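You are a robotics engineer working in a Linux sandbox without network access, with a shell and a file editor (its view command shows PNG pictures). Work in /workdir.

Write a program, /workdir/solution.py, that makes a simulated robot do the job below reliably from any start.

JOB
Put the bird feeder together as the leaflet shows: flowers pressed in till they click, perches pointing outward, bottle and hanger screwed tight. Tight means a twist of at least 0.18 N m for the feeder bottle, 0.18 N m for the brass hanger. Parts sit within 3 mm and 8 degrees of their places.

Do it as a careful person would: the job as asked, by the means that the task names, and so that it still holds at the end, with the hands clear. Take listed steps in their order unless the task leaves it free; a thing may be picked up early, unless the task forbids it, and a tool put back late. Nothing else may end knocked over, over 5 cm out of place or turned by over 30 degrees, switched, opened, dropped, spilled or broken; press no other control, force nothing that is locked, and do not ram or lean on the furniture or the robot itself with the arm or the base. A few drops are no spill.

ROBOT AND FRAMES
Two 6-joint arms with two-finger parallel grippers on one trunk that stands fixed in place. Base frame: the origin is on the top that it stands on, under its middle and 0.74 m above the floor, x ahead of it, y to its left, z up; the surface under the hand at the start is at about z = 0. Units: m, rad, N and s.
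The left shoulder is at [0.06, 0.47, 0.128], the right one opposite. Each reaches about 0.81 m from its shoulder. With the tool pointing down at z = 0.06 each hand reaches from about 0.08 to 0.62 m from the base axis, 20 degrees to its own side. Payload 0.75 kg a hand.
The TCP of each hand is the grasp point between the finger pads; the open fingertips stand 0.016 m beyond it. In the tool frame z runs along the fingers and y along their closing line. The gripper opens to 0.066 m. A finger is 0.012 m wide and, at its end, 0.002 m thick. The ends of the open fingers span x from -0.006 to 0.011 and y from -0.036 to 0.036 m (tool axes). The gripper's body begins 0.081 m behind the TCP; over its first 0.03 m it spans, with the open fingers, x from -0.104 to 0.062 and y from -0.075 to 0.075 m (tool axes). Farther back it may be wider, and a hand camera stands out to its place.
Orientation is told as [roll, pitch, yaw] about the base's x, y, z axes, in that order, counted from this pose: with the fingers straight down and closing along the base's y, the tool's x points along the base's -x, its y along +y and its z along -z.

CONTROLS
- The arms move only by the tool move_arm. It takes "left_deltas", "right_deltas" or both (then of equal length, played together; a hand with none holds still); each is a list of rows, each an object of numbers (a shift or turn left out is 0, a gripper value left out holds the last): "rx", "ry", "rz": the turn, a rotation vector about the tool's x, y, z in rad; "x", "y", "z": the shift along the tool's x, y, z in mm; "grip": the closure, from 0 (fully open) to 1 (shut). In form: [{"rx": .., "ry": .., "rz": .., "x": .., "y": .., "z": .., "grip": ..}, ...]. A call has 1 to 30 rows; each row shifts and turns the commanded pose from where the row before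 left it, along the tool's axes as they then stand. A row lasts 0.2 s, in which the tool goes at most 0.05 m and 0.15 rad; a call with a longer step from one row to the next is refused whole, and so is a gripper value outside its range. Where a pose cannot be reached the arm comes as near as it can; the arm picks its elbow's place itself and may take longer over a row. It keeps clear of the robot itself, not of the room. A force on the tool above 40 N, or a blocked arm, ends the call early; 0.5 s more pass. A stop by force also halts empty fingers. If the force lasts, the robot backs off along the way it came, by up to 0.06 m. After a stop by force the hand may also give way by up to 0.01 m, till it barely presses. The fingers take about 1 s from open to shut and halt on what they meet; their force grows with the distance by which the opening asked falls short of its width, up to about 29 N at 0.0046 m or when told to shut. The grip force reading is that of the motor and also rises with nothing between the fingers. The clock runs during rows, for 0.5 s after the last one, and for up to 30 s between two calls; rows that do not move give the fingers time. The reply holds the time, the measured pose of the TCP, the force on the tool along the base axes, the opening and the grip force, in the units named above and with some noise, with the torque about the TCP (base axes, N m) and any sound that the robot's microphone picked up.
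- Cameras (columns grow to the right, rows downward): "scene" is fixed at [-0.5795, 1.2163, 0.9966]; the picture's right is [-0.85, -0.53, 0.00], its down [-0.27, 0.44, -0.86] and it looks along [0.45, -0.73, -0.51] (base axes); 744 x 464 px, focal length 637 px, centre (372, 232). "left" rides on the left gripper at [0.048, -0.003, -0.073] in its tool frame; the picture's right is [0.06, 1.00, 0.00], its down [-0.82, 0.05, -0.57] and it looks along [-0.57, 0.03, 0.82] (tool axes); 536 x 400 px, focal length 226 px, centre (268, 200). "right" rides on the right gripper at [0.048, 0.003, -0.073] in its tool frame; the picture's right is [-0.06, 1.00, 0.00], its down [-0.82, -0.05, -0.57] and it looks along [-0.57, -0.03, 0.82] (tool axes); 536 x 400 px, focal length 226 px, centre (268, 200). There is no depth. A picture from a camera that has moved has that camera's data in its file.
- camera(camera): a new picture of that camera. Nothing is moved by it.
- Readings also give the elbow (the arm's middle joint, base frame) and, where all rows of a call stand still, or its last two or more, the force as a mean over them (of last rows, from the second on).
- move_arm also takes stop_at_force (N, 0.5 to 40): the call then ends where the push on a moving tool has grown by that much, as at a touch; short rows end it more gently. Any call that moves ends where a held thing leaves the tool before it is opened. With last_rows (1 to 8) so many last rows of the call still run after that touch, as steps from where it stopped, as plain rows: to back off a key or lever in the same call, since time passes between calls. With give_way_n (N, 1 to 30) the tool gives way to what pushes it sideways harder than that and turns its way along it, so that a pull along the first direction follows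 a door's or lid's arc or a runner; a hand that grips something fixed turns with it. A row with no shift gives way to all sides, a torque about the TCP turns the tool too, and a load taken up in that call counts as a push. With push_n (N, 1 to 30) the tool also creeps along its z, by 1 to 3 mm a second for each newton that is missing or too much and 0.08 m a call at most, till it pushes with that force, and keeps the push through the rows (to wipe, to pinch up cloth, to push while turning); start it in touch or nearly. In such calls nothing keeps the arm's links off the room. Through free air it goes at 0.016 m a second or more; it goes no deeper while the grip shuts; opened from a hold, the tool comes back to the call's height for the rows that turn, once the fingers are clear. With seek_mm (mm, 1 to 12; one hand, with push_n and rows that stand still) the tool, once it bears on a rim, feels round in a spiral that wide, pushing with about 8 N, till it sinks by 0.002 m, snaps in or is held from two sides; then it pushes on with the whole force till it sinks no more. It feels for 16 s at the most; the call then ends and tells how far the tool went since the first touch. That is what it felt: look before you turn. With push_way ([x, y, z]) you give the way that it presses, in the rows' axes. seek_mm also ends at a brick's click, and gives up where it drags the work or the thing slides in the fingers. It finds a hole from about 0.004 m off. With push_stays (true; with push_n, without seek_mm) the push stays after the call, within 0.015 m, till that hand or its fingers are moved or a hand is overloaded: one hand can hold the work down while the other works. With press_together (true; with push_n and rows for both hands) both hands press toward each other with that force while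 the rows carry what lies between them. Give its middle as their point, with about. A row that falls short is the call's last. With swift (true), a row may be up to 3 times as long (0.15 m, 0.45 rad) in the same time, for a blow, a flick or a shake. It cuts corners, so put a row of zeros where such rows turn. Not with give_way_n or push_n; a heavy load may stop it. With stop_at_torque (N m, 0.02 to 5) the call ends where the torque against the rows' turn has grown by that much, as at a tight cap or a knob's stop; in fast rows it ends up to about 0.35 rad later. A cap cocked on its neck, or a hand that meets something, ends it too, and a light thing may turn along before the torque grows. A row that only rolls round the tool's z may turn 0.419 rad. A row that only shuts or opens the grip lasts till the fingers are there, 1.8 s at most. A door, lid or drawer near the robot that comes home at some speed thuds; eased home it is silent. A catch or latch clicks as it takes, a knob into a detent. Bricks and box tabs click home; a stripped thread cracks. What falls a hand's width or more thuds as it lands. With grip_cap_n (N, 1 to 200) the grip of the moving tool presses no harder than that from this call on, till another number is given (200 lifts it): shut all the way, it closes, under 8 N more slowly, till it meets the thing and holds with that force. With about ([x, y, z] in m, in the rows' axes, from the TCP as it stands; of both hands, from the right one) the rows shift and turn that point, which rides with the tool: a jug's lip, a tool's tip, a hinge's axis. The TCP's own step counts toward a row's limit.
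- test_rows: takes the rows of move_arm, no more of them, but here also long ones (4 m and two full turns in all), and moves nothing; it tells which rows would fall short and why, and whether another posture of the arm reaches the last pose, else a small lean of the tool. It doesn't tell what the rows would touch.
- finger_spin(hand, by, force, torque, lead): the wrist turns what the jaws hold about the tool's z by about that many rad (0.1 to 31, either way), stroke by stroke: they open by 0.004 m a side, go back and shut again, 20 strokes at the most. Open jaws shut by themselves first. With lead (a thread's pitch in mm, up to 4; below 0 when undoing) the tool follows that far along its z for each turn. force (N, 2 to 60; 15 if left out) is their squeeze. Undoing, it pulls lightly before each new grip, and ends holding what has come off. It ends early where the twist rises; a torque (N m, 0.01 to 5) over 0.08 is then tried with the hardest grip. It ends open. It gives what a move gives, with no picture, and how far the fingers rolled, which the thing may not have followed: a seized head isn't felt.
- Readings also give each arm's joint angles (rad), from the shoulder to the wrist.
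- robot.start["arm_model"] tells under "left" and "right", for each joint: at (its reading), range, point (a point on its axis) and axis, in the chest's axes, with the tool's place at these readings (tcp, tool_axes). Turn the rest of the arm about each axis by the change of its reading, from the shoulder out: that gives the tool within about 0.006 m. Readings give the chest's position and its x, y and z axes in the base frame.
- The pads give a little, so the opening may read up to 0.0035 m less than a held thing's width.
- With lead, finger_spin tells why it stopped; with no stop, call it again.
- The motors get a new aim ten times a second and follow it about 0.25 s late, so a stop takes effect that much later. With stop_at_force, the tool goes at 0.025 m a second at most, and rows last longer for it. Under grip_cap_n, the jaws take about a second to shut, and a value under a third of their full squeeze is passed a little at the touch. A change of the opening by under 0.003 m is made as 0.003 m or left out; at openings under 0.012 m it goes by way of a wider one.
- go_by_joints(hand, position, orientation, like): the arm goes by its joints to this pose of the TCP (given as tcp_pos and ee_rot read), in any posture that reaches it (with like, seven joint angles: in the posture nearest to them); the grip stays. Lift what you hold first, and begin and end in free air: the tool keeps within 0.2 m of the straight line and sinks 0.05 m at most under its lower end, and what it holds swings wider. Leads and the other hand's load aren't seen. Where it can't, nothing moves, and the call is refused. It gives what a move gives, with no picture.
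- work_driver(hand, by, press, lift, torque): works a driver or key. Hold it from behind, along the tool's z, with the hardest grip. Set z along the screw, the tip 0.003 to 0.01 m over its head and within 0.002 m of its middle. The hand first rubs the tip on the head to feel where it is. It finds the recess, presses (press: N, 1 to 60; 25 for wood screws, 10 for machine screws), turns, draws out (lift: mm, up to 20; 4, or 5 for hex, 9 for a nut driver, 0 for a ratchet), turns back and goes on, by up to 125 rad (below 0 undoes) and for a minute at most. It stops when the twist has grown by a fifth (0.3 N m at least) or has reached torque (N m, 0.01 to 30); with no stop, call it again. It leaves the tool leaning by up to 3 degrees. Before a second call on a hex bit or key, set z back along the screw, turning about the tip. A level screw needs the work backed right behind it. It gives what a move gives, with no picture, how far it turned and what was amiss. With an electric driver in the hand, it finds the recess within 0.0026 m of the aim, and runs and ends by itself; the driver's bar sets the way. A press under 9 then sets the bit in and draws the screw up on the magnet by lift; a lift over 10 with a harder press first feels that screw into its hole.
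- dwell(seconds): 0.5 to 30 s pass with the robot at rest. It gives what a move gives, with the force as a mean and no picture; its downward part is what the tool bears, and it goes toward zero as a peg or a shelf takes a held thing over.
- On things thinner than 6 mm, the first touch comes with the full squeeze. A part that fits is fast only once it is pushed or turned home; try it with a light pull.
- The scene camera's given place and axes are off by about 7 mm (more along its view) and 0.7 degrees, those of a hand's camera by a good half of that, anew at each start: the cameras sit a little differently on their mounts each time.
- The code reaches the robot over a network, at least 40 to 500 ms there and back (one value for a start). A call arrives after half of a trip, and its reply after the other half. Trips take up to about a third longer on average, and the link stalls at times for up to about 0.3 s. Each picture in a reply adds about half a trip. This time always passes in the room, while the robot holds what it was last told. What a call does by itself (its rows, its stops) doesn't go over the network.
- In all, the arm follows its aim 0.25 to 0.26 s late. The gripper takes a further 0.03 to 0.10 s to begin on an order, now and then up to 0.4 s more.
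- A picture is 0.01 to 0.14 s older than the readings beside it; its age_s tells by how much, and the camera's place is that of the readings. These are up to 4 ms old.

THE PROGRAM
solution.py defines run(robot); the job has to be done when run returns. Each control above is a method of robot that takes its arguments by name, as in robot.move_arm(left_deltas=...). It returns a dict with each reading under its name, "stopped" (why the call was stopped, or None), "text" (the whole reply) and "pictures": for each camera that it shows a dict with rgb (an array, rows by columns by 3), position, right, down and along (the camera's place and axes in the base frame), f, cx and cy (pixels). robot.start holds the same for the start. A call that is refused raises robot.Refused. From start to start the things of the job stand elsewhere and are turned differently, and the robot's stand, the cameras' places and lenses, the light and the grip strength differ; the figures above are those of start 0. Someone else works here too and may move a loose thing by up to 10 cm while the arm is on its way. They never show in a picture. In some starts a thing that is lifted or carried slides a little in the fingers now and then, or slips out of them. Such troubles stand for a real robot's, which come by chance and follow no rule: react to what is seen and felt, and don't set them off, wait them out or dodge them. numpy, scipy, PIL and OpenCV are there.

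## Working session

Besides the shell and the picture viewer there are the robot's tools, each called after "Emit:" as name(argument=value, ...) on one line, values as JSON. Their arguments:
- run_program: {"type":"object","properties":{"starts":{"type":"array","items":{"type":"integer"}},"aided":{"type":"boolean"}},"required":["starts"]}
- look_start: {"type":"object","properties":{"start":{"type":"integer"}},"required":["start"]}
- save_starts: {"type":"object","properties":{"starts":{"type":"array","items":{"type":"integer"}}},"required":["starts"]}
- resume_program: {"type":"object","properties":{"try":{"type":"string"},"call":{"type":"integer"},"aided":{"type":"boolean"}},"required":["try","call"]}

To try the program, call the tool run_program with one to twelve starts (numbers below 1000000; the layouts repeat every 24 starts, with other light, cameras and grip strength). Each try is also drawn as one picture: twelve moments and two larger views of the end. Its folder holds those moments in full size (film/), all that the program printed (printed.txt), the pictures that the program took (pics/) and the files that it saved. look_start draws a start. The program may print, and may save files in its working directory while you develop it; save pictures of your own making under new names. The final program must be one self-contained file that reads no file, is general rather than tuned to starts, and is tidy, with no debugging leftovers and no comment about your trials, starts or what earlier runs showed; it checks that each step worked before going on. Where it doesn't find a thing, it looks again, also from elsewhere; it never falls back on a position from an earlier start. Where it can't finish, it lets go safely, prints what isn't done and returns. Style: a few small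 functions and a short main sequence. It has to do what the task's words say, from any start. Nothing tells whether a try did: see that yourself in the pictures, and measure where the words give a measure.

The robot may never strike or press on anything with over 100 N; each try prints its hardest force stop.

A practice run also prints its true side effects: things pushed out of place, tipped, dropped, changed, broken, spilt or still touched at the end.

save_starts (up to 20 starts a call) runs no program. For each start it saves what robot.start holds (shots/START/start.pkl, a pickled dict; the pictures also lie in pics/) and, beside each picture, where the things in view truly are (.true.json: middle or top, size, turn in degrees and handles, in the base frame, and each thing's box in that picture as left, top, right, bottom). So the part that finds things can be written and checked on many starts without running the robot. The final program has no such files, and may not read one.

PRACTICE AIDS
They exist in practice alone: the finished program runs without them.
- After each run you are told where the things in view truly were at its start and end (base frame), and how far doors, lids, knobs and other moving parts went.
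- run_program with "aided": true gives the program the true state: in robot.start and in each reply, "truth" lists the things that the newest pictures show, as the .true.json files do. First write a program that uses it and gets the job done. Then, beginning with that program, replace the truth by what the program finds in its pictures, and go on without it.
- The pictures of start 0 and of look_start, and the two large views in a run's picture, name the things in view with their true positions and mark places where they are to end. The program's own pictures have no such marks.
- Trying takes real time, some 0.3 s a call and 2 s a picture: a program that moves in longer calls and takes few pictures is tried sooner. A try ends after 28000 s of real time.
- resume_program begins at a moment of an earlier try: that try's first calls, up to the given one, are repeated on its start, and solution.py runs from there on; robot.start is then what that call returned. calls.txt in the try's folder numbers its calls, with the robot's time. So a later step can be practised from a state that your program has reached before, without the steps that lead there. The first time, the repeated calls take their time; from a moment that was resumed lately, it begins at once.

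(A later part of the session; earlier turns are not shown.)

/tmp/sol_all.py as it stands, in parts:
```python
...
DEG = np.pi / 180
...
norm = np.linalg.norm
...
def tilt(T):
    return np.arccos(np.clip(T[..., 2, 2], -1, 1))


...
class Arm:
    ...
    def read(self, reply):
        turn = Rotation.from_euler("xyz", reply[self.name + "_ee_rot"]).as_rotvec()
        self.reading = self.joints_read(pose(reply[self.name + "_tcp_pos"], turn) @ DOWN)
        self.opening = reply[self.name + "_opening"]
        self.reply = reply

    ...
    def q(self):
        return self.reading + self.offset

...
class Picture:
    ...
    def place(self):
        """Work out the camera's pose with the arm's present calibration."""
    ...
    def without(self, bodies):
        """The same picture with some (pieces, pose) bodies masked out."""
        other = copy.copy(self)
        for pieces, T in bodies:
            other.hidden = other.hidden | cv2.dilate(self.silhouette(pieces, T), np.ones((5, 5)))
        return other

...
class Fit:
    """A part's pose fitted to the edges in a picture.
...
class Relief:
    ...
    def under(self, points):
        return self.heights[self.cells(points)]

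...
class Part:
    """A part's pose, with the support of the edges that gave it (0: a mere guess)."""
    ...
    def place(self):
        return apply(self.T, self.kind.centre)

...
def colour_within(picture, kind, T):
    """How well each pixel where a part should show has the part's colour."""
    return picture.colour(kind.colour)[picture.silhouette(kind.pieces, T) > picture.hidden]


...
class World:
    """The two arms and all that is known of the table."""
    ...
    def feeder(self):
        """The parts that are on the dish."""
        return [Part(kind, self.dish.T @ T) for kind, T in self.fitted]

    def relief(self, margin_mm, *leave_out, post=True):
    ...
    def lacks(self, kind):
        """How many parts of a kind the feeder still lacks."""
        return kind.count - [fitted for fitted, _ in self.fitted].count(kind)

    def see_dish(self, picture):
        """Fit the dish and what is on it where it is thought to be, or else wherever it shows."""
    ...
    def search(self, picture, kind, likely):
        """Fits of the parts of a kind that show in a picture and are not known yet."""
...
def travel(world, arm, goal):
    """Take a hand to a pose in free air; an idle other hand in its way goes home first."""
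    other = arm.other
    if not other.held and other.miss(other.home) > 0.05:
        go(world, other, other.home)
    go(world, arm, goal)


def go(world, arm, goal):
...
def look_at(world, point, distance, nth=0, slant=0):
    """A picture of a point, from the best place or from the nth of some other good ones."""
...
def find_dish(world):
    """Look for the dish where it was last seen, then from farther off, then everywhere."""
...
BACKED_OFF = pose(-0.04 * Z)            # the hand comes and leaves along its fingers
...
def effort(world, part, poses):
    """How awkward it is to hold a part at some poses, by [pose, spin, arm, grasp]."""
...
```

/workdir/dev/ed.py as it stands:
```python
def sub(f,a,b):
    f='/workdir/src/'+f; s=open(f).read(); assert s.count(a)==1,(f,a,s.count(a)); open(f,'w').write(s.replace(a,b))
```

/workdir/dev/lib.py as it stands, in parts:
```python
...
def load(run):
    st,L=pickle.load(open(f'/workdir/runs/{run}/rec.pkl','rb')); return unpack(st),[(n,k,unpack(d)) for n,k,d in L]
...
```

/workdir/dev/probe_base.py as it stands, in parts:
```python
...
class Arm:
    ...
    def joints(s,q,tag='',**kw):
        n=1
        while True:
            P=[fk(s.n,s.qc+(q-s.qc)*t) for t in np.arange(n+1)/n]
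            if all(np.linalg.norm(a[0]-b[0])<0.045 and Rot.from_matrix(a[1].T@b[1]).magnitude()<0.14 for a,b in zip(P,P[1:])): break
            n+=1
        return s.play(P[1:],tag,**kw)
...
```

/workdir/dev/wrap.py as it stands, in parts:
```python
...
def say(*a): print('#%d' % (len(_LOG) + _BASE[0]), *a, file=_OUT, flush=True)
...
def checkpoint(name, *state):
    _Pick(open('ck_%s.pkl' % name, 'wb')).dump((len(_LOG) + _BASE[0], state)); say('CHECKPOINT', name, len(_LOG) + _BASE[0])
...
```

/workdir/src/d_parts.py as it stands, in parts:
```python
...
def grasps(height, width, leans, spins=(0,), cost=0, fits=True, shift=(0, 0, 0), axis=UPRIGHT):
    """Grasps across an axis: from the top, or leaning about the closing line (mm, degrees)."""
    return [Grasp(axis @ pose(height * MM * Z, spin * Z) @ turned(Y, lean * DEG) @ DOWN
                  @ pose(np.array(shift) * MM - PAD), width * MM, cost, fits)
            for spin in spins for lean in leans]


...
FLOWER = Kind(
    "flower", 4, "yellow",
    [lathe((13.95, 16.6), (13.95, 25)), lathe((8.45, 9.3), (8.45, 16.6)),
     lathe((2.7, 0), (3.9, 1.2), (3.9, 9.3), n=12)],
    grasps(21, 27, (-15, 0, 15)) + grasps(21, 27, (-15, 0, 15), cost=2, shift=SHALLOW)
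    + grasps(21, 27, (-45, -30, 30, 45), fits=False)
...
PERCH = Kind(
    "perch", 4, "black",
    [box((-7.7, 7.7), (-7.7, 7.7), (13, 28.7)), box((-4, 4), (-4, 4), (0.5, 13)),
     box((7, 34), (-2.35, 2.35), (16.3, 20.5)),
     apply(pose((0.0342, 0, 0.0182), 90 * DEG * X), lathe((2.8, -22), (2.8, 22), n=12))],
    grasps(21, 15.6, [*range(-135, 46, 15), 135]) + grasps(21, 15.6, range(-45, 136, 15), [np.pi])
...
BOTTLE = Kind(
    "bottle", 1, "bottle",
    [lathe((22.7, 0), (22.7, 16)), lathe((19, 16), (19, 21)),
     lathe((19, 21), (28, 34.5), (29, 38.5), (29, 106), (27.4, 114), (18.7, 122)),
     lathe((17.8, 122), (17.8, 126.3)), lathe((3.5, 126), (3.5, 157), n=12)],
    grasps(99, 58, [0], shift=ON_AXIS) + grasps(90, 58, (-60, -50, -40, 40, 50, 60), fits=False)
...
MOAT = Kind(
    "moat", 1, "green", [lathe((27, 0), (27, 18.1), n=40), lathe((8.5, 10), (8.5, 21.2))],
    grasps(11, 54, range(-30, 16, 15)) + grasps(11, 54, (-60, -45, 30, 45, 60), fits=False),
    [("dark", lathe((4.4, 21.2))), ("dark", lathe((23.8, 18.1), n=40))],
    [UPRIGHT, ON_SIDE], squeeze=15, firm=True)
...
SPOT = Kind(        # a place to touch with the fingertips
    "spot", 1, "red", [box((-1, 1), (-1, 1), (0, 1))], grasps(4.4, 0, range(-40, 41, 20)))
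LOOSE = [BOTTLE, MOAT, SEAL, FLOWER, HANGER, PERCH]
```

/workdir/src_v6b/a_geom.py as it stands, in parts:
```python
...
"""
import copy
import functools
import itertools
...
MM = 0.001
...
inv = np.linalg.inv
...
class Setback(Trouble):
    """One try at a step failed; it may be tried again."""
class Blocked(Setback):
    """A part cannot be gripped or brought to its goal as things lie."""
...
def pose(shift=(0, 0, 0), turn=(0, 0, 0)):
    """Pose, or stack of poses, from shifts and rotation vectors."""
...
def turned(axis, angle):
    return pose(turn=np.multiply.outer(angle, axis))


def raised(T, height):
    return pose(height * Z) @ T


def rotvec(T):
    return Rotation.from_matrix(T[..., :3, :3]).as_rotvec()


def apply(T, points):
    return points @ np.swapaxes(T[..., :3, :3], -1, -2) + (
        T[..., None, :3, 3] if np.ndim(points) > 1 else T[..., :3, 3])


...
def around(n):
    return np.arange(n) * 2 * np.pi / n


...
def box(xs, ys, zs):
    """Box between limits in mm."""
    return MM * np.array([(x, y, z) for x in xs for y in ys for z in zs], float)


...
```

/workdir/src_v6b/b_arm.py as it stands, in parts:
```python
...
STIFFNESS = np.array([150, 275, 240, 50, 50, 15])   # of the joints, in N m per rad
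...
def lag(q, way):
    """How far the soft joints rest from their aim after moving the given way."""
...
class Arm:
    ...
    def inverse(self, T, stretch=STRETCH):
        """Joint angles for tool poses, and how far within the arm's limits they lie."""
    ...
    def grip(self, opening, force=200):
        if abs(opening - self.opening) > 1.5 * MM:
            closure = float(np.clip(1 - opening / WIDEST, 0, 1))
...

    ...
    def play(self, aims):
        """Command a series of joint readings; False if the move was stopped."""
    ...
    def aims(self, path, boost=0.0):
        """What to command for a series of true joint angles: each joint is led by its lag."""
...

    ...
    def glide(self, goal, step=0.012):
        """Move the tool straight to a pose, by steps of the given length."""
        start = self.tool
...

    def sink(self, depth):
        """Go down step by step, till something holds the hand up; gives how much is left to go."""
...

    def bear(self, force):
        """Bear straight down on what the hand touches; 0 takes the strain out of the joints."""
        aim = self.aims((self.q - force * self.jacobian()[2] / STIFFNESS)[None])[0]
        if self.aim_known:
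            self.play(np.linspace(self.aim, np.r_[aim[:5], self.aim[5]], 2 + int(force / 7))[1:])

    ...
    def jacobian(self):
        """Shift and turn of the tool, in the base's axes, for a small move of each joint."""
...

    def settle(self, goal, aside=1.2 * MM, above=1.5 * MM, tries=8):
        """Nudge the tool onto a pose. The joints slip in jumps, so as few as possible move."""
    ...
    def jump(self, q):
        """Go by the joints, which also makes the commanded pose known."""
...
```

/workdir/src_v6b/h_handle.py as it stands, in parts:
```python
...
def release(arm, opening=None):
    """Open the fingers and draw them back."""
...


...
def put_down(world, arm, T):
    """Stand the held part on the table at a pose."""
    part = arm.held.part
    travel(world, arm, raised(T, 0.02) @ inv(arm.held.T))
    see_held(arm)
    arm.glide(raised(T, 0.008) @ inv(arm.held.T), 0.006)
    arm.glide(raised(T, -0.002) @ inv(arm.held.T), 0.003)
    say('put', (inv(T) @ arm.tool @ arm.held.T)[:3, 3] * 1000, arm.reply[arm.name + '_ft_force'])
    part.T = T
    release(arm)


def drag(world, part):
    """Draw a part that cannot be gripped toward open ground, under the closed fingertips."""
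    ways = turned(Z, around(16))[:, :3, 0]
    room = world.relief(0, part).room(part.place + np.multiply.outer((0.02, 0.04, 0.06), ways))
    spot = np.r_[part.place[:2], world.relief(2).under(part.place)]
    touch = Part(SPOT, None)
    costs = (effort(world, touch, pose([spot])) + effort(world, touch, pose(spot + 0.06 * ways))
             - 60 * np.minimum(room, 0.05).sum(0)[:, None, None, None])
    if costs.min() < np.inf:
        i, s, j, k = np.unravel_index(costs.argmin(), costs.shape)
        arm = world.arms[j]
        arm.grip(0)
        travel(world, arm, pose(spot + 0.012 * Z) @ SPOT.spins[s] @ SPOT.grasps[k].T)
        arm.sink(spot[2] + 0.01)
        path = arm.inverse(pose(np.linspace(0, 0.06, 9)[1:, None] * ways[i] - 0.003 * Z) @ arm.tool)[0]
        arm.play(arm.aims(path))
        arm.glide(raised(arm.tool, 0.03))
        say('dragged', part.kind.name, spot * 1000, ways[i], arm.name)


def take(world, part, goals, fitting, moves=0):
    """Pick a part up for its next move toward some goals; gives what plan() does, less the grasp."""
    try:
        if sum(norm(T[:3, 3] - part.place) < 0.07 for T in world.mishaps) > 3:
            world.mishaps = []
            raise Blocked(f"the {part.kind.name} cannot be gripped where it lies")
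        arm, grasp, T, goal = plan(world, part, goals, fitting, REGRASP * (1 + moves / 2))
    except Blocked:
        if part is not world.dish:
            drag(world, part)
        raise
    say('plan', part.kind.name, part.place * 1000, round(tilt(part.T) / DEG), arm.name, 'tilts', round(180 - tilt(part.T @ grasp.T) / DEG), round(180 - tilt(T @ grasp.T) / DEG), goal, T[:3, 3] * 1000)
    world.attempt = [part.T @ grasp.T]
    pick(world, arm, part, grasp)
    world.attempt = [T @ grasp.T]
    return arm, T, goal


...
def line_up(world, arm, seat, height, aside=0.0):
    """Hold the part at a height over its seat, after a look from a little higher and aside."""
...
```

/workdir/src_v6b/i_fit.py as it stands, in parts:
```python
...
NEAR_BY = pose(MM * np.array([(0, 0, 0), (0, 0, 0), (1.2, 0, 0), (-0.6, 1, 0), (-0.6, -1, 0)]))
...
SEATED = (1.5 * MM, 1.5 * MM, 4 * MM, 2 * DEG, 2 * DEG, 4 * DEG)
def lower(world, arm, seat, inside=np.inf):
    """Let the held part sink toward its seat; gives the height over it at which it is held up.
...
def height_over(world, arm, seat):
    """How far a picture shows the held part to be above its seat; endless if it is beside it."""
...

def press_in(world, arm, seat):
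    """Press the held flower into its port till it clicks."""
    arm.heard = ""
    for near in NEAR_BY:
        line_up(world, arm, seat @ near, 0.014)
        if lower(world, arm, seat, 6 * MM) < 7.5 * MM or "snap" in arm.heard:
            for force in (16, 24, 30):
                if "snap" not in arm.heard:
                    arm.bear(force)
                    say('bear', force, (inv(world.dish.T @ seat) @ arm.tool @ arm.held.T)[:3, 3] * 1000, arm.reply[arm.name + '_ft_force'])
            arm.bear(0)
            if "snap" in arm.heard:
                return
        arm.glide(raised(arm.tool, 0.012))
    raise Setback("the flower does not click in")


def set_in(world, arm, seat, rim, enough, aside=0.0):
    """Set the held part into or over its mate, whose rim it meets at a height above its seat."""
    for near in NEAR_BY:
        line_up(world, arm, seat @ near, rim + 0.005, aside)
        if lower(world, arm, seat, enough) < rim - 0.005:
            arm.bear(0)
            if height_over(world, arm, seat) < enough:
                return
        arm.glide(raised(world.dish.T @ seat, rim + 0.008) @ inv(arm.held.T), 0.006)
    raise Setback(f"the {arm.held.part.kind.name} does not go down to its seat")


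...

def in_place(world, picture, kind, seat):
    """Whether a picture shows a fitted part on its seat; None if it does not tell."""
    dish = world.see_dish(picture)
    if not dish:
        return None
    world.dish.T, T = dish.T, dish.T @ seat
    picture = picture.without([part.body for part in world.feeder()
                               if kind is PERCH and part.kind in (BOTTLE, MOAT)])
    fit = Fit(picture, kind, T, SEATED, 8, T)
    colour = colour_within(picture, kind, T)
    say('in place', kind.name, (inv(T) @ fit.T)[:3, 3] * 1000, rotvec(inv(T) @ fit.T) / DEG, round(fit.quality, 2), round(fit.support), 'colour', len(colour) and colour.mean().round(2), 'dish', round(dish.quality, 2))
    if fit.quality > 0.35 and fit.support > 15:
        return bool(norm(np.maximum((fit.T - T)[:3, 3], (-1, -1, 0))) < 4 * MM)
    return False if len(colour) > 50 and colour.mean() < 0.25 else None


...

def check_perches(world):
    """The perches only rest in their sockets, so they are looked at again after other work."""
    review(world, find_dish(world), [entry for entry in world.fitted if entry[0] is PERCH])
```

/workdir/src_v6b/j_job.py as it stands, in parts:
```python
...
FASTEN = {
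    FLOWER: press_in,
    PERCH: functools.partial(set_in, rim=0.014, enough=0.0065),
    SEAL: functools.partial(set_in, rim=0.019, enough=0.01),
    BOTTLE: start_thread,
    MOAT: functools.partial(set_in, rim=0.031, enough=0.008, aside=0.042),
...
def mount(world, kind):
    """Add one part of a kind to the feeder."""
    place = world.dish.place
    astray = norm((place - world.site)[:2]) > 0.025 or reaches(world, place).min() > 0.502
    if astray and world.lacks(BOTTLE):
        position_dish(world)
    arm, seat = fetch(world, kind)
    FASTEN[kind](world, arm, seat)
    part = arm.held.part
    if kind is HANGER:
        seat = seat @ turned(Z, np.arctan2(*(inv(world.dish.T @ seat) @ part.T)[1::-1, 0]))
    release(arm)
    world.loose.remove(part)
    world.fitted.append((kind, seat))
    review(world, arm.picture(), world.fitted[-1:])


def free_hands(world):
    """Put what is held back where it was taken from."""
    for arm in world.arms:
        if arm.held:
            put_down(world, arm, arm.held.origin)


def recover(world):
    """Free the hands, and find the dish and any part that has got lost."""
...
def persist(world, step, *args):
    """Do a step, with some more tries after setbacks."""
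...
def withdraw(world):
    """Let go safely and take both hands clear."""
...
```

```bash
cd /workdir/runs; python - <<'E'
import glob,re
for f in sorted(glob.glob('02[5-7]_*/out.txt')):
    L=open(f).read().split('\n'); cur=None
    for l in L:
        if 'plan flower' in l and 'None' not in l:
            m=re.search(r'(left|right) tilts (\d+) (\d+) \d+ \[(.*)\]',l); cur=[f[:12],l.split()[0],m[1][0],m[3],' '.join(m[4].split()[:2])]
        elif cur is not None:
            if ' lower ' in l: cur.append('| low '+re.search(r'\[(.*?)\]',l)[1].replace('  ',' ')+' r'+l.split()[-1])
            elif ' bear ' in l: cur.append('B'+l.split()[2]+'('+' '.join('%.0f'%float(x) for x in re.search(r'\[(.*?)\]',l)[1].split())+')')
            elif 'snap' in l: cur.append('SNAP')
            elif 'STOP' in l: cur.append('STOP')
            elif 'in place' in l or 'SETBACK' in l or 'CHECKPOINT' in l: print(*cur, 'SETBACK' if 'SETBACK' in l else ''); cur=None
E
```

```text
025_start33/ #58 l 15 130. 100. 
025_start33/ #98 l 15 256.67 64.74 SNAP | low  0.65 -0.09 0.25 r0 
025_start33/ #131 l 15 275.7 132.52 SNAP | low  0.7 -0.1 -0.51 r0 
025_start33/ #161 l 15 343.82 113.63 SNAP | low  0.5  0.23 -0.5  r0 
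025_start33/ #192 l 14 325.23 45.18 | low 0.75 1.09 3.49 r0 SNAP B16(1 1 -0) 
025_start46/ #81 l 15 289.39 100.26 | low  0.44 -0.16 3.91 r0 SNAP B16(1 -0 -0) 
025_start46/ #109 l 15 340.07 50.21 | low -1.56 0.04 6.8  r0 | low -5.46 0.58 4.86 r0.004 B16(-5 0 5) SNAP B24(-1 -0 -1) 
025_start46/ #140 l 15 240.59 51.41 SNAP | low  0.07 -0.18 0.1  r0 
025_start46/ #169 l 15 290. 0.31 | low -0.8  0.06 5.62 r0 B16(2 -0 3) B24(4 -1 -0) SNAP B30(6 -1 -1) 
025_start68/ #61 r 15 235. -215.01 
025_start68/ #99 l 15 255.82 -7.94 | low -1.3 -0.7  3.49 r0 SNAP B16(0 -0 -1) 
025_start68/ #133 r 15 207.95 -93.88 SNAP | low  0.55 0.02 -0.14 r0 
025_start68/ #164 l 15 188.21 -26.75 | low -0.53 -0.48 5.91 r0 B16(3 -0 3) B24(4 -0 1) B30(10 0 -3) SETBACK
025_start68/ #206 l 15 188.04 -28.32 | low 1.52 0.25 7.99 r0 | low  3.34 -0.76 5.84 r0.004 B16(1 -1 3) SNAP B24(-1 -1 -1) 
025_start68/ #260 l 15 275.9 -75.28 | low -1.33 -0.5  3.34 r0 SNAP B16(-0 0 -1) 
026_start42/ #79 r 15 205. -185. 
026_start42/ #141 l 15 254.49 23.83 | low 0.04 0.12 6.77 r0 | low 1.7 0.09 3.59 r0.004 SNAP B16(1 0 0) 
026_start42/ #175 l 15 272.93 -43.61 | low -1.9  0.31 3.66 r0 SNAP B16(-0 -0 -1) 
026_start42/ #205 r 15 204.61 -61.13 | low 2.81 0.31 2.87 r0 B16(4 0 1) B24(5 0 -1) B30(6 0 -5) | low 0.6 0.28 3.02 r0 SNAP B16(0 0 -3) 
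026_start42/ #262 l 15 185.23 1.94 SNAP | low  0.21 -0.21 0.76 r0 
026_start43/ #61 r 15 145. -65. 
026_start43/ #117 l 15 319.06 -10.82 | low -1.16 -0.6  5.69 r0 B16(-1 -0 4) SNAP B24(3 0 -1) 
026_start43/ #146 r 15 270.48 -60.21 SNAP | low  0.79 -0.24 -0.27 r0 
026_start43/ #177 l 15 369.92 -57.21 | low -2.07 -1.4  8.41 r0 | low -4.49 -2.13 4.71 r0.004 SNAP B16(-2 -2 -1) 
026_start43/ #233 r 15 321.13 -109.55 SNAP | low  1.4 -0.41 0.21 r0 
026_start45/ #58 l 15 115.01 100. 
026_start45/ #100 l 15 195.3 4.84 | low  1.12 -0.1  4.87 r0 SNAP B16(1 0 -1) 
026_start45/ #178 l 15 263.08 22.15 | low 0.03 0.03 3.48 r0 SNAP B16(0 0 -1) 
026_start45/ #206 l 15 281.1 -46.28 | low  0.01 -0.38 7.11 r0 | low -3.2 -1.59 4.54 r0.004 B16(-1 -1 2) SNAP B24(0 -1 -2) 
026_start45/ #236 r 15 213.38 -63.68 SNAP | low  0.92 0.75 -0.38 r0 
026_start47/ #103 l 15 266.2 103.86 SNAP | low -1.04 -0.43 0.85 r0 
026_start47/ #132 l 15 334.64 83.85 SNAP | low  0.83 -0.07 -0.8  r0 
026_start47/ #162 l 15 315.94 15.18 | low -1.74 -0.21 4.95 r0 B16(-0 -0 3) SNAP B24(1 0 -1) 
026_start47/ #194 l 15 248.03 34.99 SNAP | low  0.71 -0.12 1.32 r0 
026_start55/ #124 l 15 204.37 23.19 SETBACK
026_start55/ #170 l 15 204.87 23.91 | low  0.78 -0.21 0.93 r0 SNAP B16(1 -0 -1) 
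026_start55/ #205 l 15 273.04 5.83 | low -0.44 0.71 6.78 r0 | low -3.19 2.05 5.64 r0.004 SNAP B16(-1 1 -0) 
026_start55/ #237 l 15 187.13 -43.76 | low -0.95 -0.19 6.52 r0 | low -3.8 -1.1  4.79 r0.004 B16(-1 -1 1) SNAP B24(-0 -0 0) 
026_start55/ #270 l 15 255.8 -63.93 | low -2.09 -0.45 2.76 r0 SNAP B16(-1 -0 -1) 
026_start76/ #100 l 15 270.88 14.34 | low -2.18 -0.15 3.95 r0 B16(-2 -0 3) SNAP B24(1 -1 -1) 
026_start76/ #133 l 15 202.84 32.44 | low  0.81 -0.34 0.89 r0 SNAP B16(1 -1 -1) 
026_start76/ #181 l 15 254.4 -54.11 | low 2.03 0.26 3.9  r0 SNAP B16(-0 0 -1) 
026_start76/ #215 l 15 186.17 -36.62 | low  0.59 -0.27 6.72 r0 SNAP | low -1.86 -1.21 0.98 r0.004 
027_start100 #82 l 15 255.47 33.29 | low 0.55 0.06 3.53 r0 SNAP B16(0 0 -1) 
027_start100 #113 l 15 274.09 -36.35 | low -0.94 0.06 5.69 r0 B16(-0 0 3) SNAP B24(2 1 -1) 
027_start100 #158 l 15 186.39 15.22 | low 0.52 0.29 7.61 r0 | low 4.23 0.33 5.92 r0.004 B16(2 0 4) SNAP B24(-2 0 -1) 
027_start100 #187 l 15 204.81 -53.44 | low -0.76 0.26 5.04 r0 SNAP B16(2 0 0) 
027_start101 #57 l 15 340. 190. 
027_start101 #93 l 15 254.48 102.79 | low  0.52 -0.05 4.51 r0 SNAP B16(0 -0 -0) 
027_start101 #123 l 15 273.56 34.21 | low 0.99 0.74 5.04 r0 SNAP B16(1 1 -0) 
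027_start101 #153 l 15 186.78 83.84 SNAP | low 1.26 0.12 0.25 r0 
027_start101 #182 l 15 205.19 15.26 | low -0.29 0.12 5.  r0 SNAP B16(-1 0 -0) 
027_start102 #99 l 15 229.16 38.19 | low -1.  -0.65 3.77 r0 SNAP B16(-1 -0 -1) 
027_start102 #129 l 15 278.84 -13.2 | low -2.6  0.66 6.08 r0 SNAP B16(-0 0 1) 
027_start102 #159 l 15 229.33 -63.29 | low -2.14 0.2  4.9  r0 SNAP B16(0 0 -1) 
027_start102 #194 l 15 179.26 -13.41 | low -1.2 -0.23 6.31 r0 | low -3.41 -0.11 4.01 r0.004 SNAP B16(-0 0 -1) 
027_start103 #122 l 15 205.13 23.66 SNAP | low 1.15 0.05 0.27 r0 
027_start103 #150 l 15 273.5 6.03 | low -0.91 0.46 6.16 r0 | low -4.83 1.57 4.24 r0.004 B16(-4 1 3) SNAP B24(-1 1 -2) 
027_start103 #183 l 15 187.59 -44.96 | low 0.02 0.59 7.18 r0 | low -3.77 -0.41 5.51 r0.004 SNAP B16(-1 -0 -0) 
027_start103 #216 l 15 255.46 -64.09 | low -0.29 0.24 6.07 r0 | low -3.19 -0.22 3.77 r0.004 SNAP B16(-1 0 -1) 
027_start104 #79 l 15 221.06 30.61 | low -0.21 -0.66 4.96 r0 SNAP B16(-0 -0 -1) 
027_start104 #107 l 15 271.19 -19.89 | low -1.4 -0.44 4.22 r0 B16(-1 -0 3) SNAP B24(1 0 -1) 
027_start104 #136 l 15 221.1 -69.01 | low -0.95 0.2  5.62 r0 B16(1 -0 2) SNAP B24(3 -0 -1) 
027_start104 #170 l 15 170.46 -18.27 | low  0.57 -0.07 5.49 r0 B16(3 0 3) B24(7 -0 0) B30(23 4 -20) SETBACK
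027_start104 #211 l 15 170.19 -18.28 | low -1.93 0.89 7.93 r0 | low -2.95 0.88 4.91 r0.004 SNAP B16(-3 1 2) 
027_start105 #59 l 15 130. 100. 
027_start105 #99 l 15 256.47 64.61 | low 0.02 0.14 4.69 r0 SNAP B16(0 0 -1) 
027_start105 #127 l 15 275.33 132.72 SNAP | low  0.43 -0.03 -0.12 r0 
027_start105 #159 l 15 343.84 113.58 | low -0.19 -0.24 5.75 r0 SNAP B16(0 -0 -1) 
027_start105 #187 l 15 325.04 45.16 | low -1.28 0.23 6.62 r0 | low -3.6 -1.52 4.64 r0.004 B16(-2 -1 4) SNAP B24(-0 -1 0) 
027_start106 #77 l 15 194.51 34.07 | low -0.31 0.15 2.71 r0 SNAP B16(-1 0 -1) 
027_start106 #107 l 15 177.13 -34.73 | low -0.59 0.14 7.18 r0 | low -3.52 0.34 6.07 r0.004 | low -8.77 1.38 4.58 r0.006 B16(-9 1 4) SNAP B24(-5 1 -1) 
027_start106 #148 l 15 258.23 15.86 | low  0.92 -1.01 6.36 r0 | low  0.43 -1.05 3.45 r0.004 SNAP B16(0 -1 -1) 
027_start106 #176 r 14 243.44 -54.59 | low 0.75 0.23 8.11 r0 | low -0.68 -0.2  4.6  r0.004 SNAP B16(-1 -0 -1) 
027_start107 #80 l 15 175.99 94.83 SNAP | low  1.82 -0.42 -0.27 r0 
027_start107 #113 l 15 244.46 75.47 SNAP | low  1.58 -0.41 -0.41 r0 
027_start107 #141 l 15 225.78 7.08 | low -0.2 -0.56 5.32 r0 SNAP B16(0 -0 1) 
027_start107 #172 l 15 157.4 26.17 | low  0.13 -0.38 3.59 r0 SNAP B16(0 -0 -0) 
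027_start96/ #77 l 15 115. 115. 
027_start96/ #137 l 15 272.6 14.38 SETBACK
027_start96/ #204 l 15 185.94 16.24 | low  0.27 -0.19 0.34 r0 SNAP B16(0 -0 -1) 
027_start96/ #238 l 15 254.36 35.07 SNAP | low  0.27 0.12 -0.21 r0 
027_start96/ #271 l 15 273.08 -33.03 | low -1.26 -0.95 4.7  r0 SNAP B16(-0 -0 -0) 
027_start96/ #302 l 15 204.69 -50.94 | low -1.68 0.36 4.85 r0 SNAP B16(1 -0 -1) 
027_start97/ #78 l 15 115. 85. 
027_start97/ #118 l 15 223.89 23.63 | low  1.36 -0.19 8.43 r0 | low  4.49 -0.7  7.99 r0.004 | low  8.09 -3.06 3.97 r0.006 B16(8 -3 3) B24(9 -4 2) STOP B30(10 -4 0) | low  0.58 -0.25 7.22 r0 | low  1.88 -1.22 4.6  r0.004 B16(1 -1 3) SNAP B24(-2 -0 -1) 
027_start97/ #166 r 15 207. -49.33 SNAP | low -0.01 -0.29 0.23 r0 
027_start97/ #198 l 15 292.22 3.47 | low -1.8 -0.19 3.05 r0 SNAP B16(0 0 -1) 
027_start97/ #230 r 15 274.85 -66.75 | low 0.84 0.14 3.09 r0 SNAP B16(1 0 -0) 
027_start98/ #83 l 15 255.78 31.58 | low  0.26 -0.26 3.96 r0 SNAP B16(0 -0 -0) 
027_start98/ #110 l 15 187.63 12.93 SNAP | low  0.94 -0.72 -0.4  r0 
027_start98/ #139 r 15 274.89 -37.44 | low  0.38 -0.37 4.85 r0 SNAP B16(0 -1 0) 
027_start98/ #169 l 15 206.12 -55.81 | low -0.59 0.5  7.38 r0 | low -2.9 -0.21 5.  r0.004 B16(-1 -0 3) STOP B24(1 0 0) B30(1 0 0) SETBACK
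027_start98/ #234 r 15 272.33 -33.49 SETBACK
027_start98/ #324 l 15 272.48 -37.09 | low  0.35 -0.29 4.95 r0 B16(3 -1 2) STOP B24(4 -0 1) B30(4 -0 1) SETBACK
027_start98/ #386 l 15 254.55 33.38 | low -0.42 -0.07 5.73 r0 SNAP B16(-0 0 -1) 
027_start99/ #59 r 15 385. -125. 
027_start99/ #95 l 15 273.46 -34.68 | low -1.18 -0.51 4.16 r0 B16(-1 -0 4) SNAP B24(1 0 -1) 
027_start99/ #123 r 15 254.91 -102.03 SNAP | low 0.18 0.07 1.11 r0 
027_start99/ #154 l 15 205.28 -15.54 | low -0.29 0.06 3.97 r0 SNAP B16(1 0 -1) 
027_start99/ #182 l 15 186.38 -83.08 | low -0.79 -0.5  3.93 r0 SNAP B16(1 -0 -1) 
```

```bash
cd /workdir/runs; grep -v "held\| dish \[\|stroke\|regrip" 027_start107/out.txt | sed -n '/CHECKPOINT perch0/,/CHECKPOINT seal0/p'; cat 02[5-7]_*/out.txt | grep "in place perch" | python -c "
import sys,re,numpy as np
R=[]
for l in sys.stdin:
    v=re.findall(r'\[(.*?)\]',l); q=l.split(']')[-1].split()
    if float(q[0])>.35 and float(q[1])>15: R.append([float(x) for x in v[0].split()+v[1].split()])
R=np.array(R); print(len(R)); print(np.percentile(R,(0,1,5,25,50,75,90,95,99,100),axis=0).round(1))"
```

```text
#200 CHECKPOINT perch0 200
#205 plan perch [ 459.35 -148.52    7.38] 26 right tilts 26 0 2 [240.69 -19.75  11.37]
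#212 pick perch right miss [0.83 0.5  0.35] q 0.75 open 0.015 24.0
#212 close 0 0
#216 lined [ 0.08 -0.44 -0.61]
#224 lower [-0.52 -0.37  0.7 ] [0.4, 2.6, 5.8] 0
#226 over [-0.3   0.1   0.77] [-0.17 -0.41  0.18]
#229 in place perch [-0.33  0.29 -0.6 ] [-0.    0.36  0.45] 0.62 73 colour 0.79 dish 0.68
#229 CHECKPOINT perch1 229
#234 plan perch [ 311.04 -278.66    7.35] 25 right tilts 10 15 1 [131.28  10.63  11.6 ]
#240 pick perch right miss [-1.2  -0.17 -1.1 ] q 0.73 open 0.015 24.2
#240 close 0 0
#248 lined [-0.57  0.3  -0.2 ]
#257 lower [ 0.43 -0.8  -0.47] [0.1, 3.4, 7.9] 0
#259 over [ 0.41  1.35 -0.22] [-0.11 -0.07  2.07]
#262 in place perch [-0.38 -0.29  0.07] [-0.24  0.14 -0.31] 0.67 75 colour 0.63 dish 0.61
#262 CHECKPOINT perch2 262
#267 plan perch [ 165.39 -374.02    7.89] 25 right tilts 20 19 None [  83.03 -119.8     1.49]
#274 pick perch right miss [-0.96 -0.36 -1.68] q 0.7 open 0.015 24.0
#274 close 0 0
#280 put [ 0.44  1.73 -0.3 ] [-1.1, 2.7, 2.9]
#287 plan perch [  99.66 -109.17    8.13] 26 left tilts 26 0 1 [270.98  91.06  11.05]
#295 pick perch left miss [-1.18  0.51  0.2 ] q 0.72 open 0.015 23.9
#295 close 0 0
#302 lined [ 0.21 -0.52 -0.3 ]
#311 lower [ 0.67 -0.97 -0.04] [3.0, -2.8, 5.5] 0
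#313 over [-0.18 -0.2   0.04] [ 0.13 -0.17  0.57]
#316 in place perch [-0.41 -0.06 -0.34] [-0.08  0.28  0.51] 0.68 82 colour 0.76 dish 0.65
#316 CHECKPOINT perch3 316
#321 plan perch [ 158.64 -281.81    6.21] 25 right tilts 20 19 None [  83.03 -119.8     1.49]
#329 pick perch right miss [-1.35 -0.45 -1.06] q 0.73 open 0.015 24.4
#329 close 0 0
#334 put [1.38 1.29 0.13] [0.3, 0.2, 0.3]
#342 plan perch [ 101.21 -108.67    8.1 ] 27 left tilts 42 15 0 [163.09 121.65  11.55]
#354 pick perch left miss [ 0.86  1.28 -0.13] q 0.67 open 0.015 24.0
#354 close 0 0
#361 lined [0.36 0.11 0.57]
#371 lower [-0.91 -0.1   0.51] [-1.3, 2.2, 5.6] 0
#373 over [-0.73 -0.65  1.4 ] [-0.15  0.2   0.52]
#376 in place perch [-1.01 -0.64  0.84] [0.05 2.03 0.12] 0.76 129 colour 0.86 dish 0.67
#379 in place perch [ 0.01 -0.4  -0.4 ] [-0.02  0.5  -0.21] 0.63 52 colour 0.78 dish 0.76
#379 in place perch [0.46 0.   2.39] [-2.26 -0.19  4.45] 0.38 44 colour 0.47 dish 0.76
#379 in place perch [-0.24 -0.22 -0.52] [-0.03  0.08  0.17] 0.54 26 colour 0.57 dish 0.76
#379 in place perch [ 0.03 -0.37  1.08] [0.14 0.03 0.32] 0.38 15 colour 0.39 dish 0.76
#381 in place perch [ 0.03 -0.4  -0.68] [0.44 0.1  0.16] 0.82 86 colour 0.81 dish 0.79
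#381 CHECKPOINT seal0 381
301
[[-1.  -1.2 -7.4 -2.3 -0.8 -4.4]
 [-0.7 -0.6 -4.3 -1.4 -0.5 -3. ]
 [-0.6 -0.4 -2.4 -0.6 -0.1 -0.8]
 [-0.2 -0.1 -0.8 -0.2  0.3 -0.1]
 [-0.1  0.1 -0.5 -0.1  0.5  0.3]
 [ 0.1  0.3 -0.1  0.1  0.9  0.8]
 [ 0.3  0.4  0.4  0.3  1.7  1.4]
 [ 0.4  0.6  0.7  0.5  2.   2.2]
 [ 0.8  1.2  1.4  0.9  2.6  4.2]
 [ 1.3  2.   2.4  1.   2.8  4.8]]
```

```bash
cd /workdir/dev; cat > t32.py <<'E'
from t13 import *
import re
for run in sorted(os.path.basename(r) for r in glob.glob('../runs/02[5-7]_*')):
    txt=open(f'../runs/{run}/out.txt').read()
    if not os.path.exists(f'../runs/{run}/ck_flower0.pkl'): continue
    _,(w,)=ck(f'{run}/ck_flower0.pkl'); st,L=pickle.load(open(f'../runs/{run}/rec.pkl','rb'))
    lines=txt.split('\n'); prev=None
    for i,l in enumerate(lines):
        if ' bear 24' in l:
            ls=[x for x in lines[i-6:i+3] if ' bear ' in x or ' lower ' in x]; ls=ls[max(j for j,x in enumerate(ls) if ' lower ' in x):]
            out=[]
            for x in ls:
                n=int(x.split()[0][1:]); _,k,d=L[n-1]; a=w.arms['right_deltas' in k]; a.read(d); T=a.tool
                ex=-T[:3,2]*(1,1,0); ex/=norm(ex); ey=np.cross(Z,ex); F=np.array(d[a.name+'_ft_force'])
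                out.append('[%s] F(%.0f %.0f %.0f) lean %.1f'%(' '.join('%.1f'%float(v) for v in re.search(r'\[(.*?)\]',x)[1].split()),F@ex,F@ey,F[2],180-tilt(T)/DEG))
            rad=(T[:3,3]-a.base[:3,3])*(1,1,0); 
            print(run,ls[0].split()[0],'reach %.0f cos %.1f'%(norm(rad)*1000,rad@ex/norm(rad)),' | '.join(out),'OK' if 'snap' in ''.join(lines[i-2:i]) else 'FAIL')
E
python t32.py
```

```text
025_start46 #131 reach 499 cos -0.9 [-5.5 0.6 4.9] F(-3 2 13) lean 16.2 | [-5.2 0.4 4.6] F(-15 8 20) lean 16.2 | [-0.5 -0.3 -0.5] F(-17 9 26) lean 15.2 OK
025_start46 #187 reach 512 cos -0.8 [-0.8 0.1 5.6] F(-2 2 12) lean 15.2 | [2.2 -0.4 2.6] F(-3 3 16) lean 14.5 | [3.9 -0.7 -0.3] F(-23 17 27) lean 14.2 | [5.7 -0.6 -1.4] F(-13 11 28) lean 13.8 FAIL
025_start68 #183 reach 497 cos -0.9 [-0.5 -0.5 5.9] F(-2 -1 12) lean 14.9 | [2.8 -0.3 2.6] F(-6 -4 16) lean 14.1 | [4.2 -0.2 1.4] F(-14 -7 25) lean 13.9 | [9.9 0.5 -2.7] F(-18 -12 31) lean 12.9 FAIL
025_start68 #229 reach 514 cos -1.0 [3.3 -0.8 5.8] F(-2 0 12) lean 18.5 | [1.2 -0.7 3.2] F(-5 1 14) lean 18.0 | [-0.9 -0.6 -1.1] F(-18 0 24) lean 17.3 OK
026_start42 #232 reach 444 cos 1.0 [2.8 0.3 2.9] F(11 1 20) lean 14.3 | [4.0 0.4 1.3] F(-3 -1 21) lean 13.9 | [5.0 0.3 -0.7] F(-1 -0 29) lean 13.6 | [5.8 0.4 -4.6] F(7 -1 34) lean 13.2 FAIL
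026_start43 #136 reach 536 cos -0.9 [-1.2 -0.6 5.7] F(0 -1 13) lean 15.0 | [-0.6 -0.4 3.9] F(-9 -5 15) lean 14.7 | [3.2 0.4 -1.4] F(-3 -1 21) lean 13.8 OK
026_start45 #227 reach 556 cos -0.8 [-3.2 -1.6 4.5] F(-4 -3 13) lean 16.1 | [-1.3 -1.4 1.6] F(-12 -13 14) lean 15.6 | [0.1 -1.1 -2.0] F(-5 -5 22) lean 15.1 OK
026_start47 #185 reach 515 cos -0.9 [-1.7 -0.2 5.0] F(2 -0 14) lean 15.5 | [-0.3 -0.1 3.4] F(-8 -4 18) lean 15.2 | [1.3 0.2 -0.7] F(-16 -9 22) lean 14.7 OK
026_start55 #261 reach 522 cos -0.9 [-3.8 -1.1 4.8] F(-4 -3 13) lean 16.0 | [-1.1 -0.7 1.1] F(-4 -2 12) lean 15.5 | [-0.0 -0.4 0.0] F(-20 -12 27) lean 15.5 OK
026_start76 #124 reach 496 cos -0.8 [-2.2 -0.1 4.0] F(3 -1 17) lean 15.8 | [-2.1 -0.3 3.5] F(-7 4 17) lean 15.7 | [0.7 -1.1 -0.9] F(-18 14 26) lean 15.0 OK
027_start100 #132 reach 543 cos -0.8 [-0.9 0.1 5.7] F(-2 -3 14) lean 15.4 | [-0.5 0.5 3.5] F(-3 -2 14) lean 15.3 | [1.6 1.3 -0.6] F(-16 -14 27) lean 14.7 OK
027_start100 #178 reach 474 cos -1.0 [4.2 0.3 5.9] F(-2 -0 13) lean 15.3 | [2.3 0.5 4.2] F(-8 1 17) lean 14.8 | [-1.7 0.1 -1.0] F(-14 1 23) lean 13.9 OK
027_start103 #173 reach 507 cos -0.8 [-4.8 1.6 4.2] F(4 -3 11) lean 16.6 | [-4.2 1.0 3.1] F(-8 5 17) lean 16.4 | [-1.2 0.9 -1.5] F(-13 11 24) lean 15.7 OK
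027_start104 #127 reach 527 cos -0.8 [-1.4 -0.4 4.2] F(3 3 14) lean 15.2 | [-0.6 -0.2 3.1] F(-1 0 14) lean 15.1 | [0.7 0.2 -1.3] F(-20 -20 26) lean 14.6 OK
027_start104 #160 reach 555 cos -0.8 [-0.9 0.2 5.6] F(-0 -1 12) lean 14.4 | [1.2 -0.0 2.5] F(-3 2 14) lean 13.9 | [2.9 -0.1 -1.2] F(-6 3 21) lean 13.4 OK
027_start104 #193 reach 476 cos -0.8 [0.6 -0.1 5.5] F(5 2 10) lean 15.6 | [3.4 0.1 2.8] F(-7 -4 17) lean 15.1 | [7.0 -0.2 0.5] F(-13 -9 25) lean 14.5 | [22.8 3.6 -19.7] F(2 0 14) lean 11.2 FAIL
027_start105 #212 reach 495 cos -0.9 [-3.6 -1.5 4.6] F(-1 -1 14) lean 16.3 | [-1.6 -1.0 3.5] F(-2 -1 17) lean 15.9 | [-0.1 -0.9 0.2] F(-16 -11 25) lean 15.4 OK
027_start106 #138 reach 514 cos -0.9 [-8.8 1.4 4.6] F(9 4 10) lean 15.9 | [-8.8 1.1 3.7] F(-7 -3 17) lean 15.9 | [-5.3 1.1 -1.0] F(-17 -10 25) lean 15.1 OK
027_start97 #139 reach 491 cos 0.9 [8.1 -3.1 4.0] F(-6 1 10) lean 8.8 | [8.2 -3.2 2.9] F(-0 -1 21) lean 8.7 | [8.8 -3.6 2.1] F(9 -5 31) lean 8.4 | [9.7 -3.5 0.4] F(-5 5 -2) lean 8.0 FAIL
027_start97 #157 reach 481 cos -0.9 [1.9 -1.2 4.6] F(-2 2 12) lean 13.2 | [0.9 -1.4 3.1] F(-4 2 14) lean 12.8 | [-1.8 -0.5 -1.2] F(-15 8 26) lean 12.2 OK
027_start98 #190 reach 539 cos -0.9 [-2.9 -0.2 5.0] F(-0 -1 14) lean 15.4 | [-0.9 -0.0 2.8] F(-5 -3 17) lean 14.9 | [0.6 0.5 0.2] F(6 5 -2) lean 14.6 | [0.6 0.5 0.2] F(6 5 -2) lean 14.6 FAIL
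027_start98 #343 reach 542 cos -0.8 [0.3 -0.3 5.0] F(5 -5 14) lean 15.6 | [2.6 -0.5 2.4] F(-13 12 17) lean 15.1 | [4.2 -0.3 0.6] F(8 -7 -4) lean 14.8 | [4.2 -0.3 0.6] F(8 -7 -4) lean 14.8 FAIL
027_start99 #113 reach 542 cos -0.8 [-1.2 -0.5 4.2] F(-4 -5 14) lean 15.0 | [-1.3 -0.1 3.6] F(-11 -10 19) lean 15.0 | [1.4 0.2 -0.9] F(-6 -4 21) lean 14.4 OK
```

```bash
cd /workdir/dev; python - <<'E'
from ed import sub
sub('b_arm.py','''    def bear(self, force):
        """Bear straight down on what the hand touches; 0 takes the strain out of the joints."""
        aim = self.aims((self.q - force * self.jacobian()[2] / STIFFNESS)[None])[0]
''','''    def bear(self, force, over=None):
        """Bear down on what the hand touches, keeping over a pose if one is given.

        Only the shoulder is led past its friction, as the other joints would drag the tool aside.
        A force of 0 takes the strain out of the joints.
        """
        q = self.q if over is None else self.inverse(raised(over, (self.tool - over)[2, 3]))[0]
        q = q - force * self.jacobian()[2] / STIFFNESS
        aim = q - self.offset - lag(q, np.eye(6)[1] * (force > 0)) - self.trim
''')
sub('d_parts.py','''    "spot", 1, "red", [box((-1, 1), (-1, 1), (0, 1))], grasps(4.4, 0, range(-40, 41, 20)))''',
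'''    "spot", 1, "red", [box((-1, 1), (-1, 1), (0, 1))],
    grasps(4.4, 0, [0]) + grasps(4.4, 0, (-40, -20, 20, 40), cost=1))''')
s=open('../src/h_handle.py').read(); a=s.index('def drag('); b=s.index('def take(')
sub('h_handle.py',s[a:b],'''def reach_for(world, place, shifts=np.zeros((1, 3)), merits=np.zeros(1)):
    """Hold the closed fingertips over what lies at a place, ready for the best of some shifts.

    Gives the arm, the tool's pose at the touch and that shift.
    """
    spot, mark = np.r_[place[:2], world.relief(2).under(place)], Part(SPOT, None)
    costs = (effort(world, mark, pose([spot])) + effort(world, mark, pose(spot + shifts))
             - merits[:, None, None, None])
    if costs.min() == np.inf:
        raise Blocked("the fingertips cannot get at a part")
    i, s, j, k = np.unravel_index(costs.argmin(), costs.shape)
    arm, T = world.arms[j], pose(spot) @ SPOT.spins[s] @ SPOT.grasps[k].T
    arm.grip(0)
    travel(world, arm, raised(T, 0.012))
    return arm, T, shifts[i]


def drag(world, part):
    """Draw a part that cannot be gripped toward open ground, under the closed fingertips."""
    ways = turned(Z, around(16))[:, :3, 0]
    room = world.relief(0, part).room(part.place + np.multiply.outer((0.02, 0.04, 0.06), ways))
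    arm, T, shift = reach_for(world, part.place, 0.06 * ways, 60 * np.minimum(room, 0.05).sum(0))
    arm.sink(T[2, 3] + 0.022)
    path = arm.inverse(pose(np.linspace(0, shift, 9)[1:] - 0.003 * Z) @ arm.tool)[0]
    arm.play(arm.aims(path))
    arm.glide(raised(arm.tool, 0.03))
    say('dragged', part.kind.name, T[:3, 3] * 1000, shift, arm.name)


''')
s=open('../src/i_fit.py').read(); a=s.index('def press_in('); b=s.index('def set_in(')
sub('i_fit.py',s[a:b],'''def press(world, arm, over, forces):
    """Bear down harder and harder, keeping over a tool pose; True once something has clicked."""
    for force in forces:
        if "snap" not in arm.heard:
            arm.bear(force, over)
            say('bear', force, (arm.tool - over)[:3, 3] @ (over @ turned(Y, np.pi))[:3, :3] * 1000, arm.reply[arm.name + '_ft_force'])
    arm.bear(0)
    return "snap" in arm.heard


def press_on_top(world, seat, forces):
    """Press a part that stands on the dish home with the fingertips; True if it clicks."""
    arm, T, _ = reach_for(world, (world.dish.T @ seat)[:3, 3])
    arm.heard = ""
    arm.settle(raised(T, 0.012), tries=3)
    held_up = arm.sink(0.022) > 2 * MM
    say('on top', arm.name, round(180 - tilt(T) / DEG), (arm.tool - T)[:3, 3] * 1000, held_up)
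    clicked = press(world, arm, T, forces if held_up else ())
    arm.glide(arm.tool @ BACKED_OFF)
    return clicked


def press_in(world, arm, seat):
    """Press the held flower into its port till it clicks, if need be from above after letting go."""
    arm.heard = ""
    for near in NEAR_BY:
        line_up(world, arm, seat @ near, 0.014)
        if lower(world, arm, seat, 8.5 * MM) < 8.5 * MM or "snap" in arm.heard:
            if press(world, arm, world.dish.T @ seat @ inv(arm.held.T), (14, 19, 24)):
                return
            if height_over(world, arm, seat) < 5.5 * MM:
                release(arm)
                if press_on_top(world, seat, (16, 23, 30)):
                    return
                break
        arm.glide(raised(arm.tool, 0.012))
    raise Setback("the flower does not click in")


''')
s=open('../src/i_fit.py').read(); a=s.index('def in_place('); b=s.index('def check_perches(')
sub('i_fit.py',s[a:],'''def seat_offset(world, picture, kind, seat):
    """How far a picture shows a fitted part to be beside and above its seat; None if unclear."""
    dish = world.see_dish(picture)
    if not dish:
        return None
    world.dish.T, T = dish.T, dish.T @ seat
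    picture = picture.without([part.body for part in world.feeder()
                               if kind is PERCH and part.kind in (BOTTLE, MOAT)])
    fit = Fit(picture, kind, T, SEATED, 8, T)
    colour = colour_within(picture, kind, T)
    say('in place', kind.name, (inv(T) @ fit.T)[:3, 3] * 1000, rotvec(inv(T) @ fit.T) / DEG, round(fit.quality, 2), round(fit.support), 'colour', len(colour) and colour.mean().round(2), 'dish', round(dish.quality, 2))
    if fit.quality > 0.35 and fit.support > 15:
        return np.maximum((fit.T - T)[:3, 3], (-1, -1, 0))
    return np.full(3, np.inf) if len(colour) > 50 and colour.mean() < 0.25 else None


def review(world, picture, entry):
    """Count a fitted part as loose again if pictures from several sides speak against it.

    A perch neither clicks nor binds, so it must be seen on its seat. Gives its height over that.
    """
    kind, seat = entry
    against = 0
    for nth in range(6):
        if nth:
            picture = look_at(world, apply(world.dish.T @ seat, kind.centre), 0.2, nth - 1)
        offset = seat_offset(world, picture, kind, seat)
        if offset is not None and norm(offset) < 4 * MM:
            return offset[2]
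        against += offset is not None
        if against == 4:
            break
    if kind is PERCH or against >= 2:
        world.fitted = [other for other in world.fitted if other is not entry]
        world.loose.append(Part(kind, world.dish.T @ seat))
        raise Setback(f"a {kind.name} did not stay in its place")
    return 0


def check_perches(world):
    """Look at the perches, which only rest in their sockets, and push down any that sits high."""
    perches = [entry for entry in world.fitted if entry[0] is PERCH]
    picture = find_dish(world)
    high = [entry for entry in perches if review(world, picture, entry) > 0.9 * MM]
    for entry in high:
        with contextlib.suppress(Blocked):
            press_on_top(world, entry[1], [8])
        review(world, find_dish(world), entry)
''')
sub('a_geom.py','import copy\n','import contextlib\nimport copy\n')
sub('j_job.py','''    FASTEN[kind](world, arm, seat)
    part = arm.held.part
''','''    part = arm.held.part
    FASTEN[kind](world, arm, seat)
''')
sub('j_job.py','''    release(arm)
    world.loose.remove(part)
    world.fitted.append((kind, seat))
    review(world, arm.picture(), world.fitted[-1:])''','''    if arm.held:
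        release(arm)
    world.loose.remove(part)
    world.fitted.append((kind, seat))
    review(world, arm.picture(), world.fitted[-1])''')
E
cat > pflow.py <<'E'
def probe(robot):
    world = World(robot)
    for arm in world.arms:
        arm.jump(arm.inverse(arm.home)[0])
    persist(world, survey); persist(world, position_dish)
    global press
    real = press
    while world.lacks(FLOWER):
        checkpoint('flower%d' % (4 - world.lacks(FLOWER)), world)
        if world.lacks(FLOWER) == 3:
            press = lambda w, a, o, f: real(w, a, o, f if not a.held else ())
        else: press = real
        persist(world, mount, FLOWER)
    withdraw(world)
E
cd ..; ./mk.sh dev/pflow.py; grep -n "press(world" src/*.py
```

```text
src/i_fit.py:38:def press(world, arm, over, forces):
src/i_fit.py:55:    clicked = press(world, arm, T, forces if held_up else ())
src/i_fit.py:66:            if press(world, arm, world.dish.T @ seat @ inv(arm.held.T), (14, 19, 24)):
```

```bash
cd /workdir/dev; python - <<'E'
from ed import sub
sub('i_fit.py','def press(world, arm, over, forces)','def press(arm, over, forces)')
sub('i_fit.py','press(world, arm, T, forces','press(arm, T, forces')
sub('i_fit.py','if press(world, arm, world','if press(arm, world')
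sub('h_handle.py','arm.sink(T[2, 3] + 0.022)','arm.sink(T[2, 3] - 0.006)')
E
sed -i 's/lambda w, a, o, f: real(w, a, o/lambda a, o, f: real(a, o/' pflow.py; cd ..; ./mk.sh dev/pflow.py
```

```text
(no output)
```

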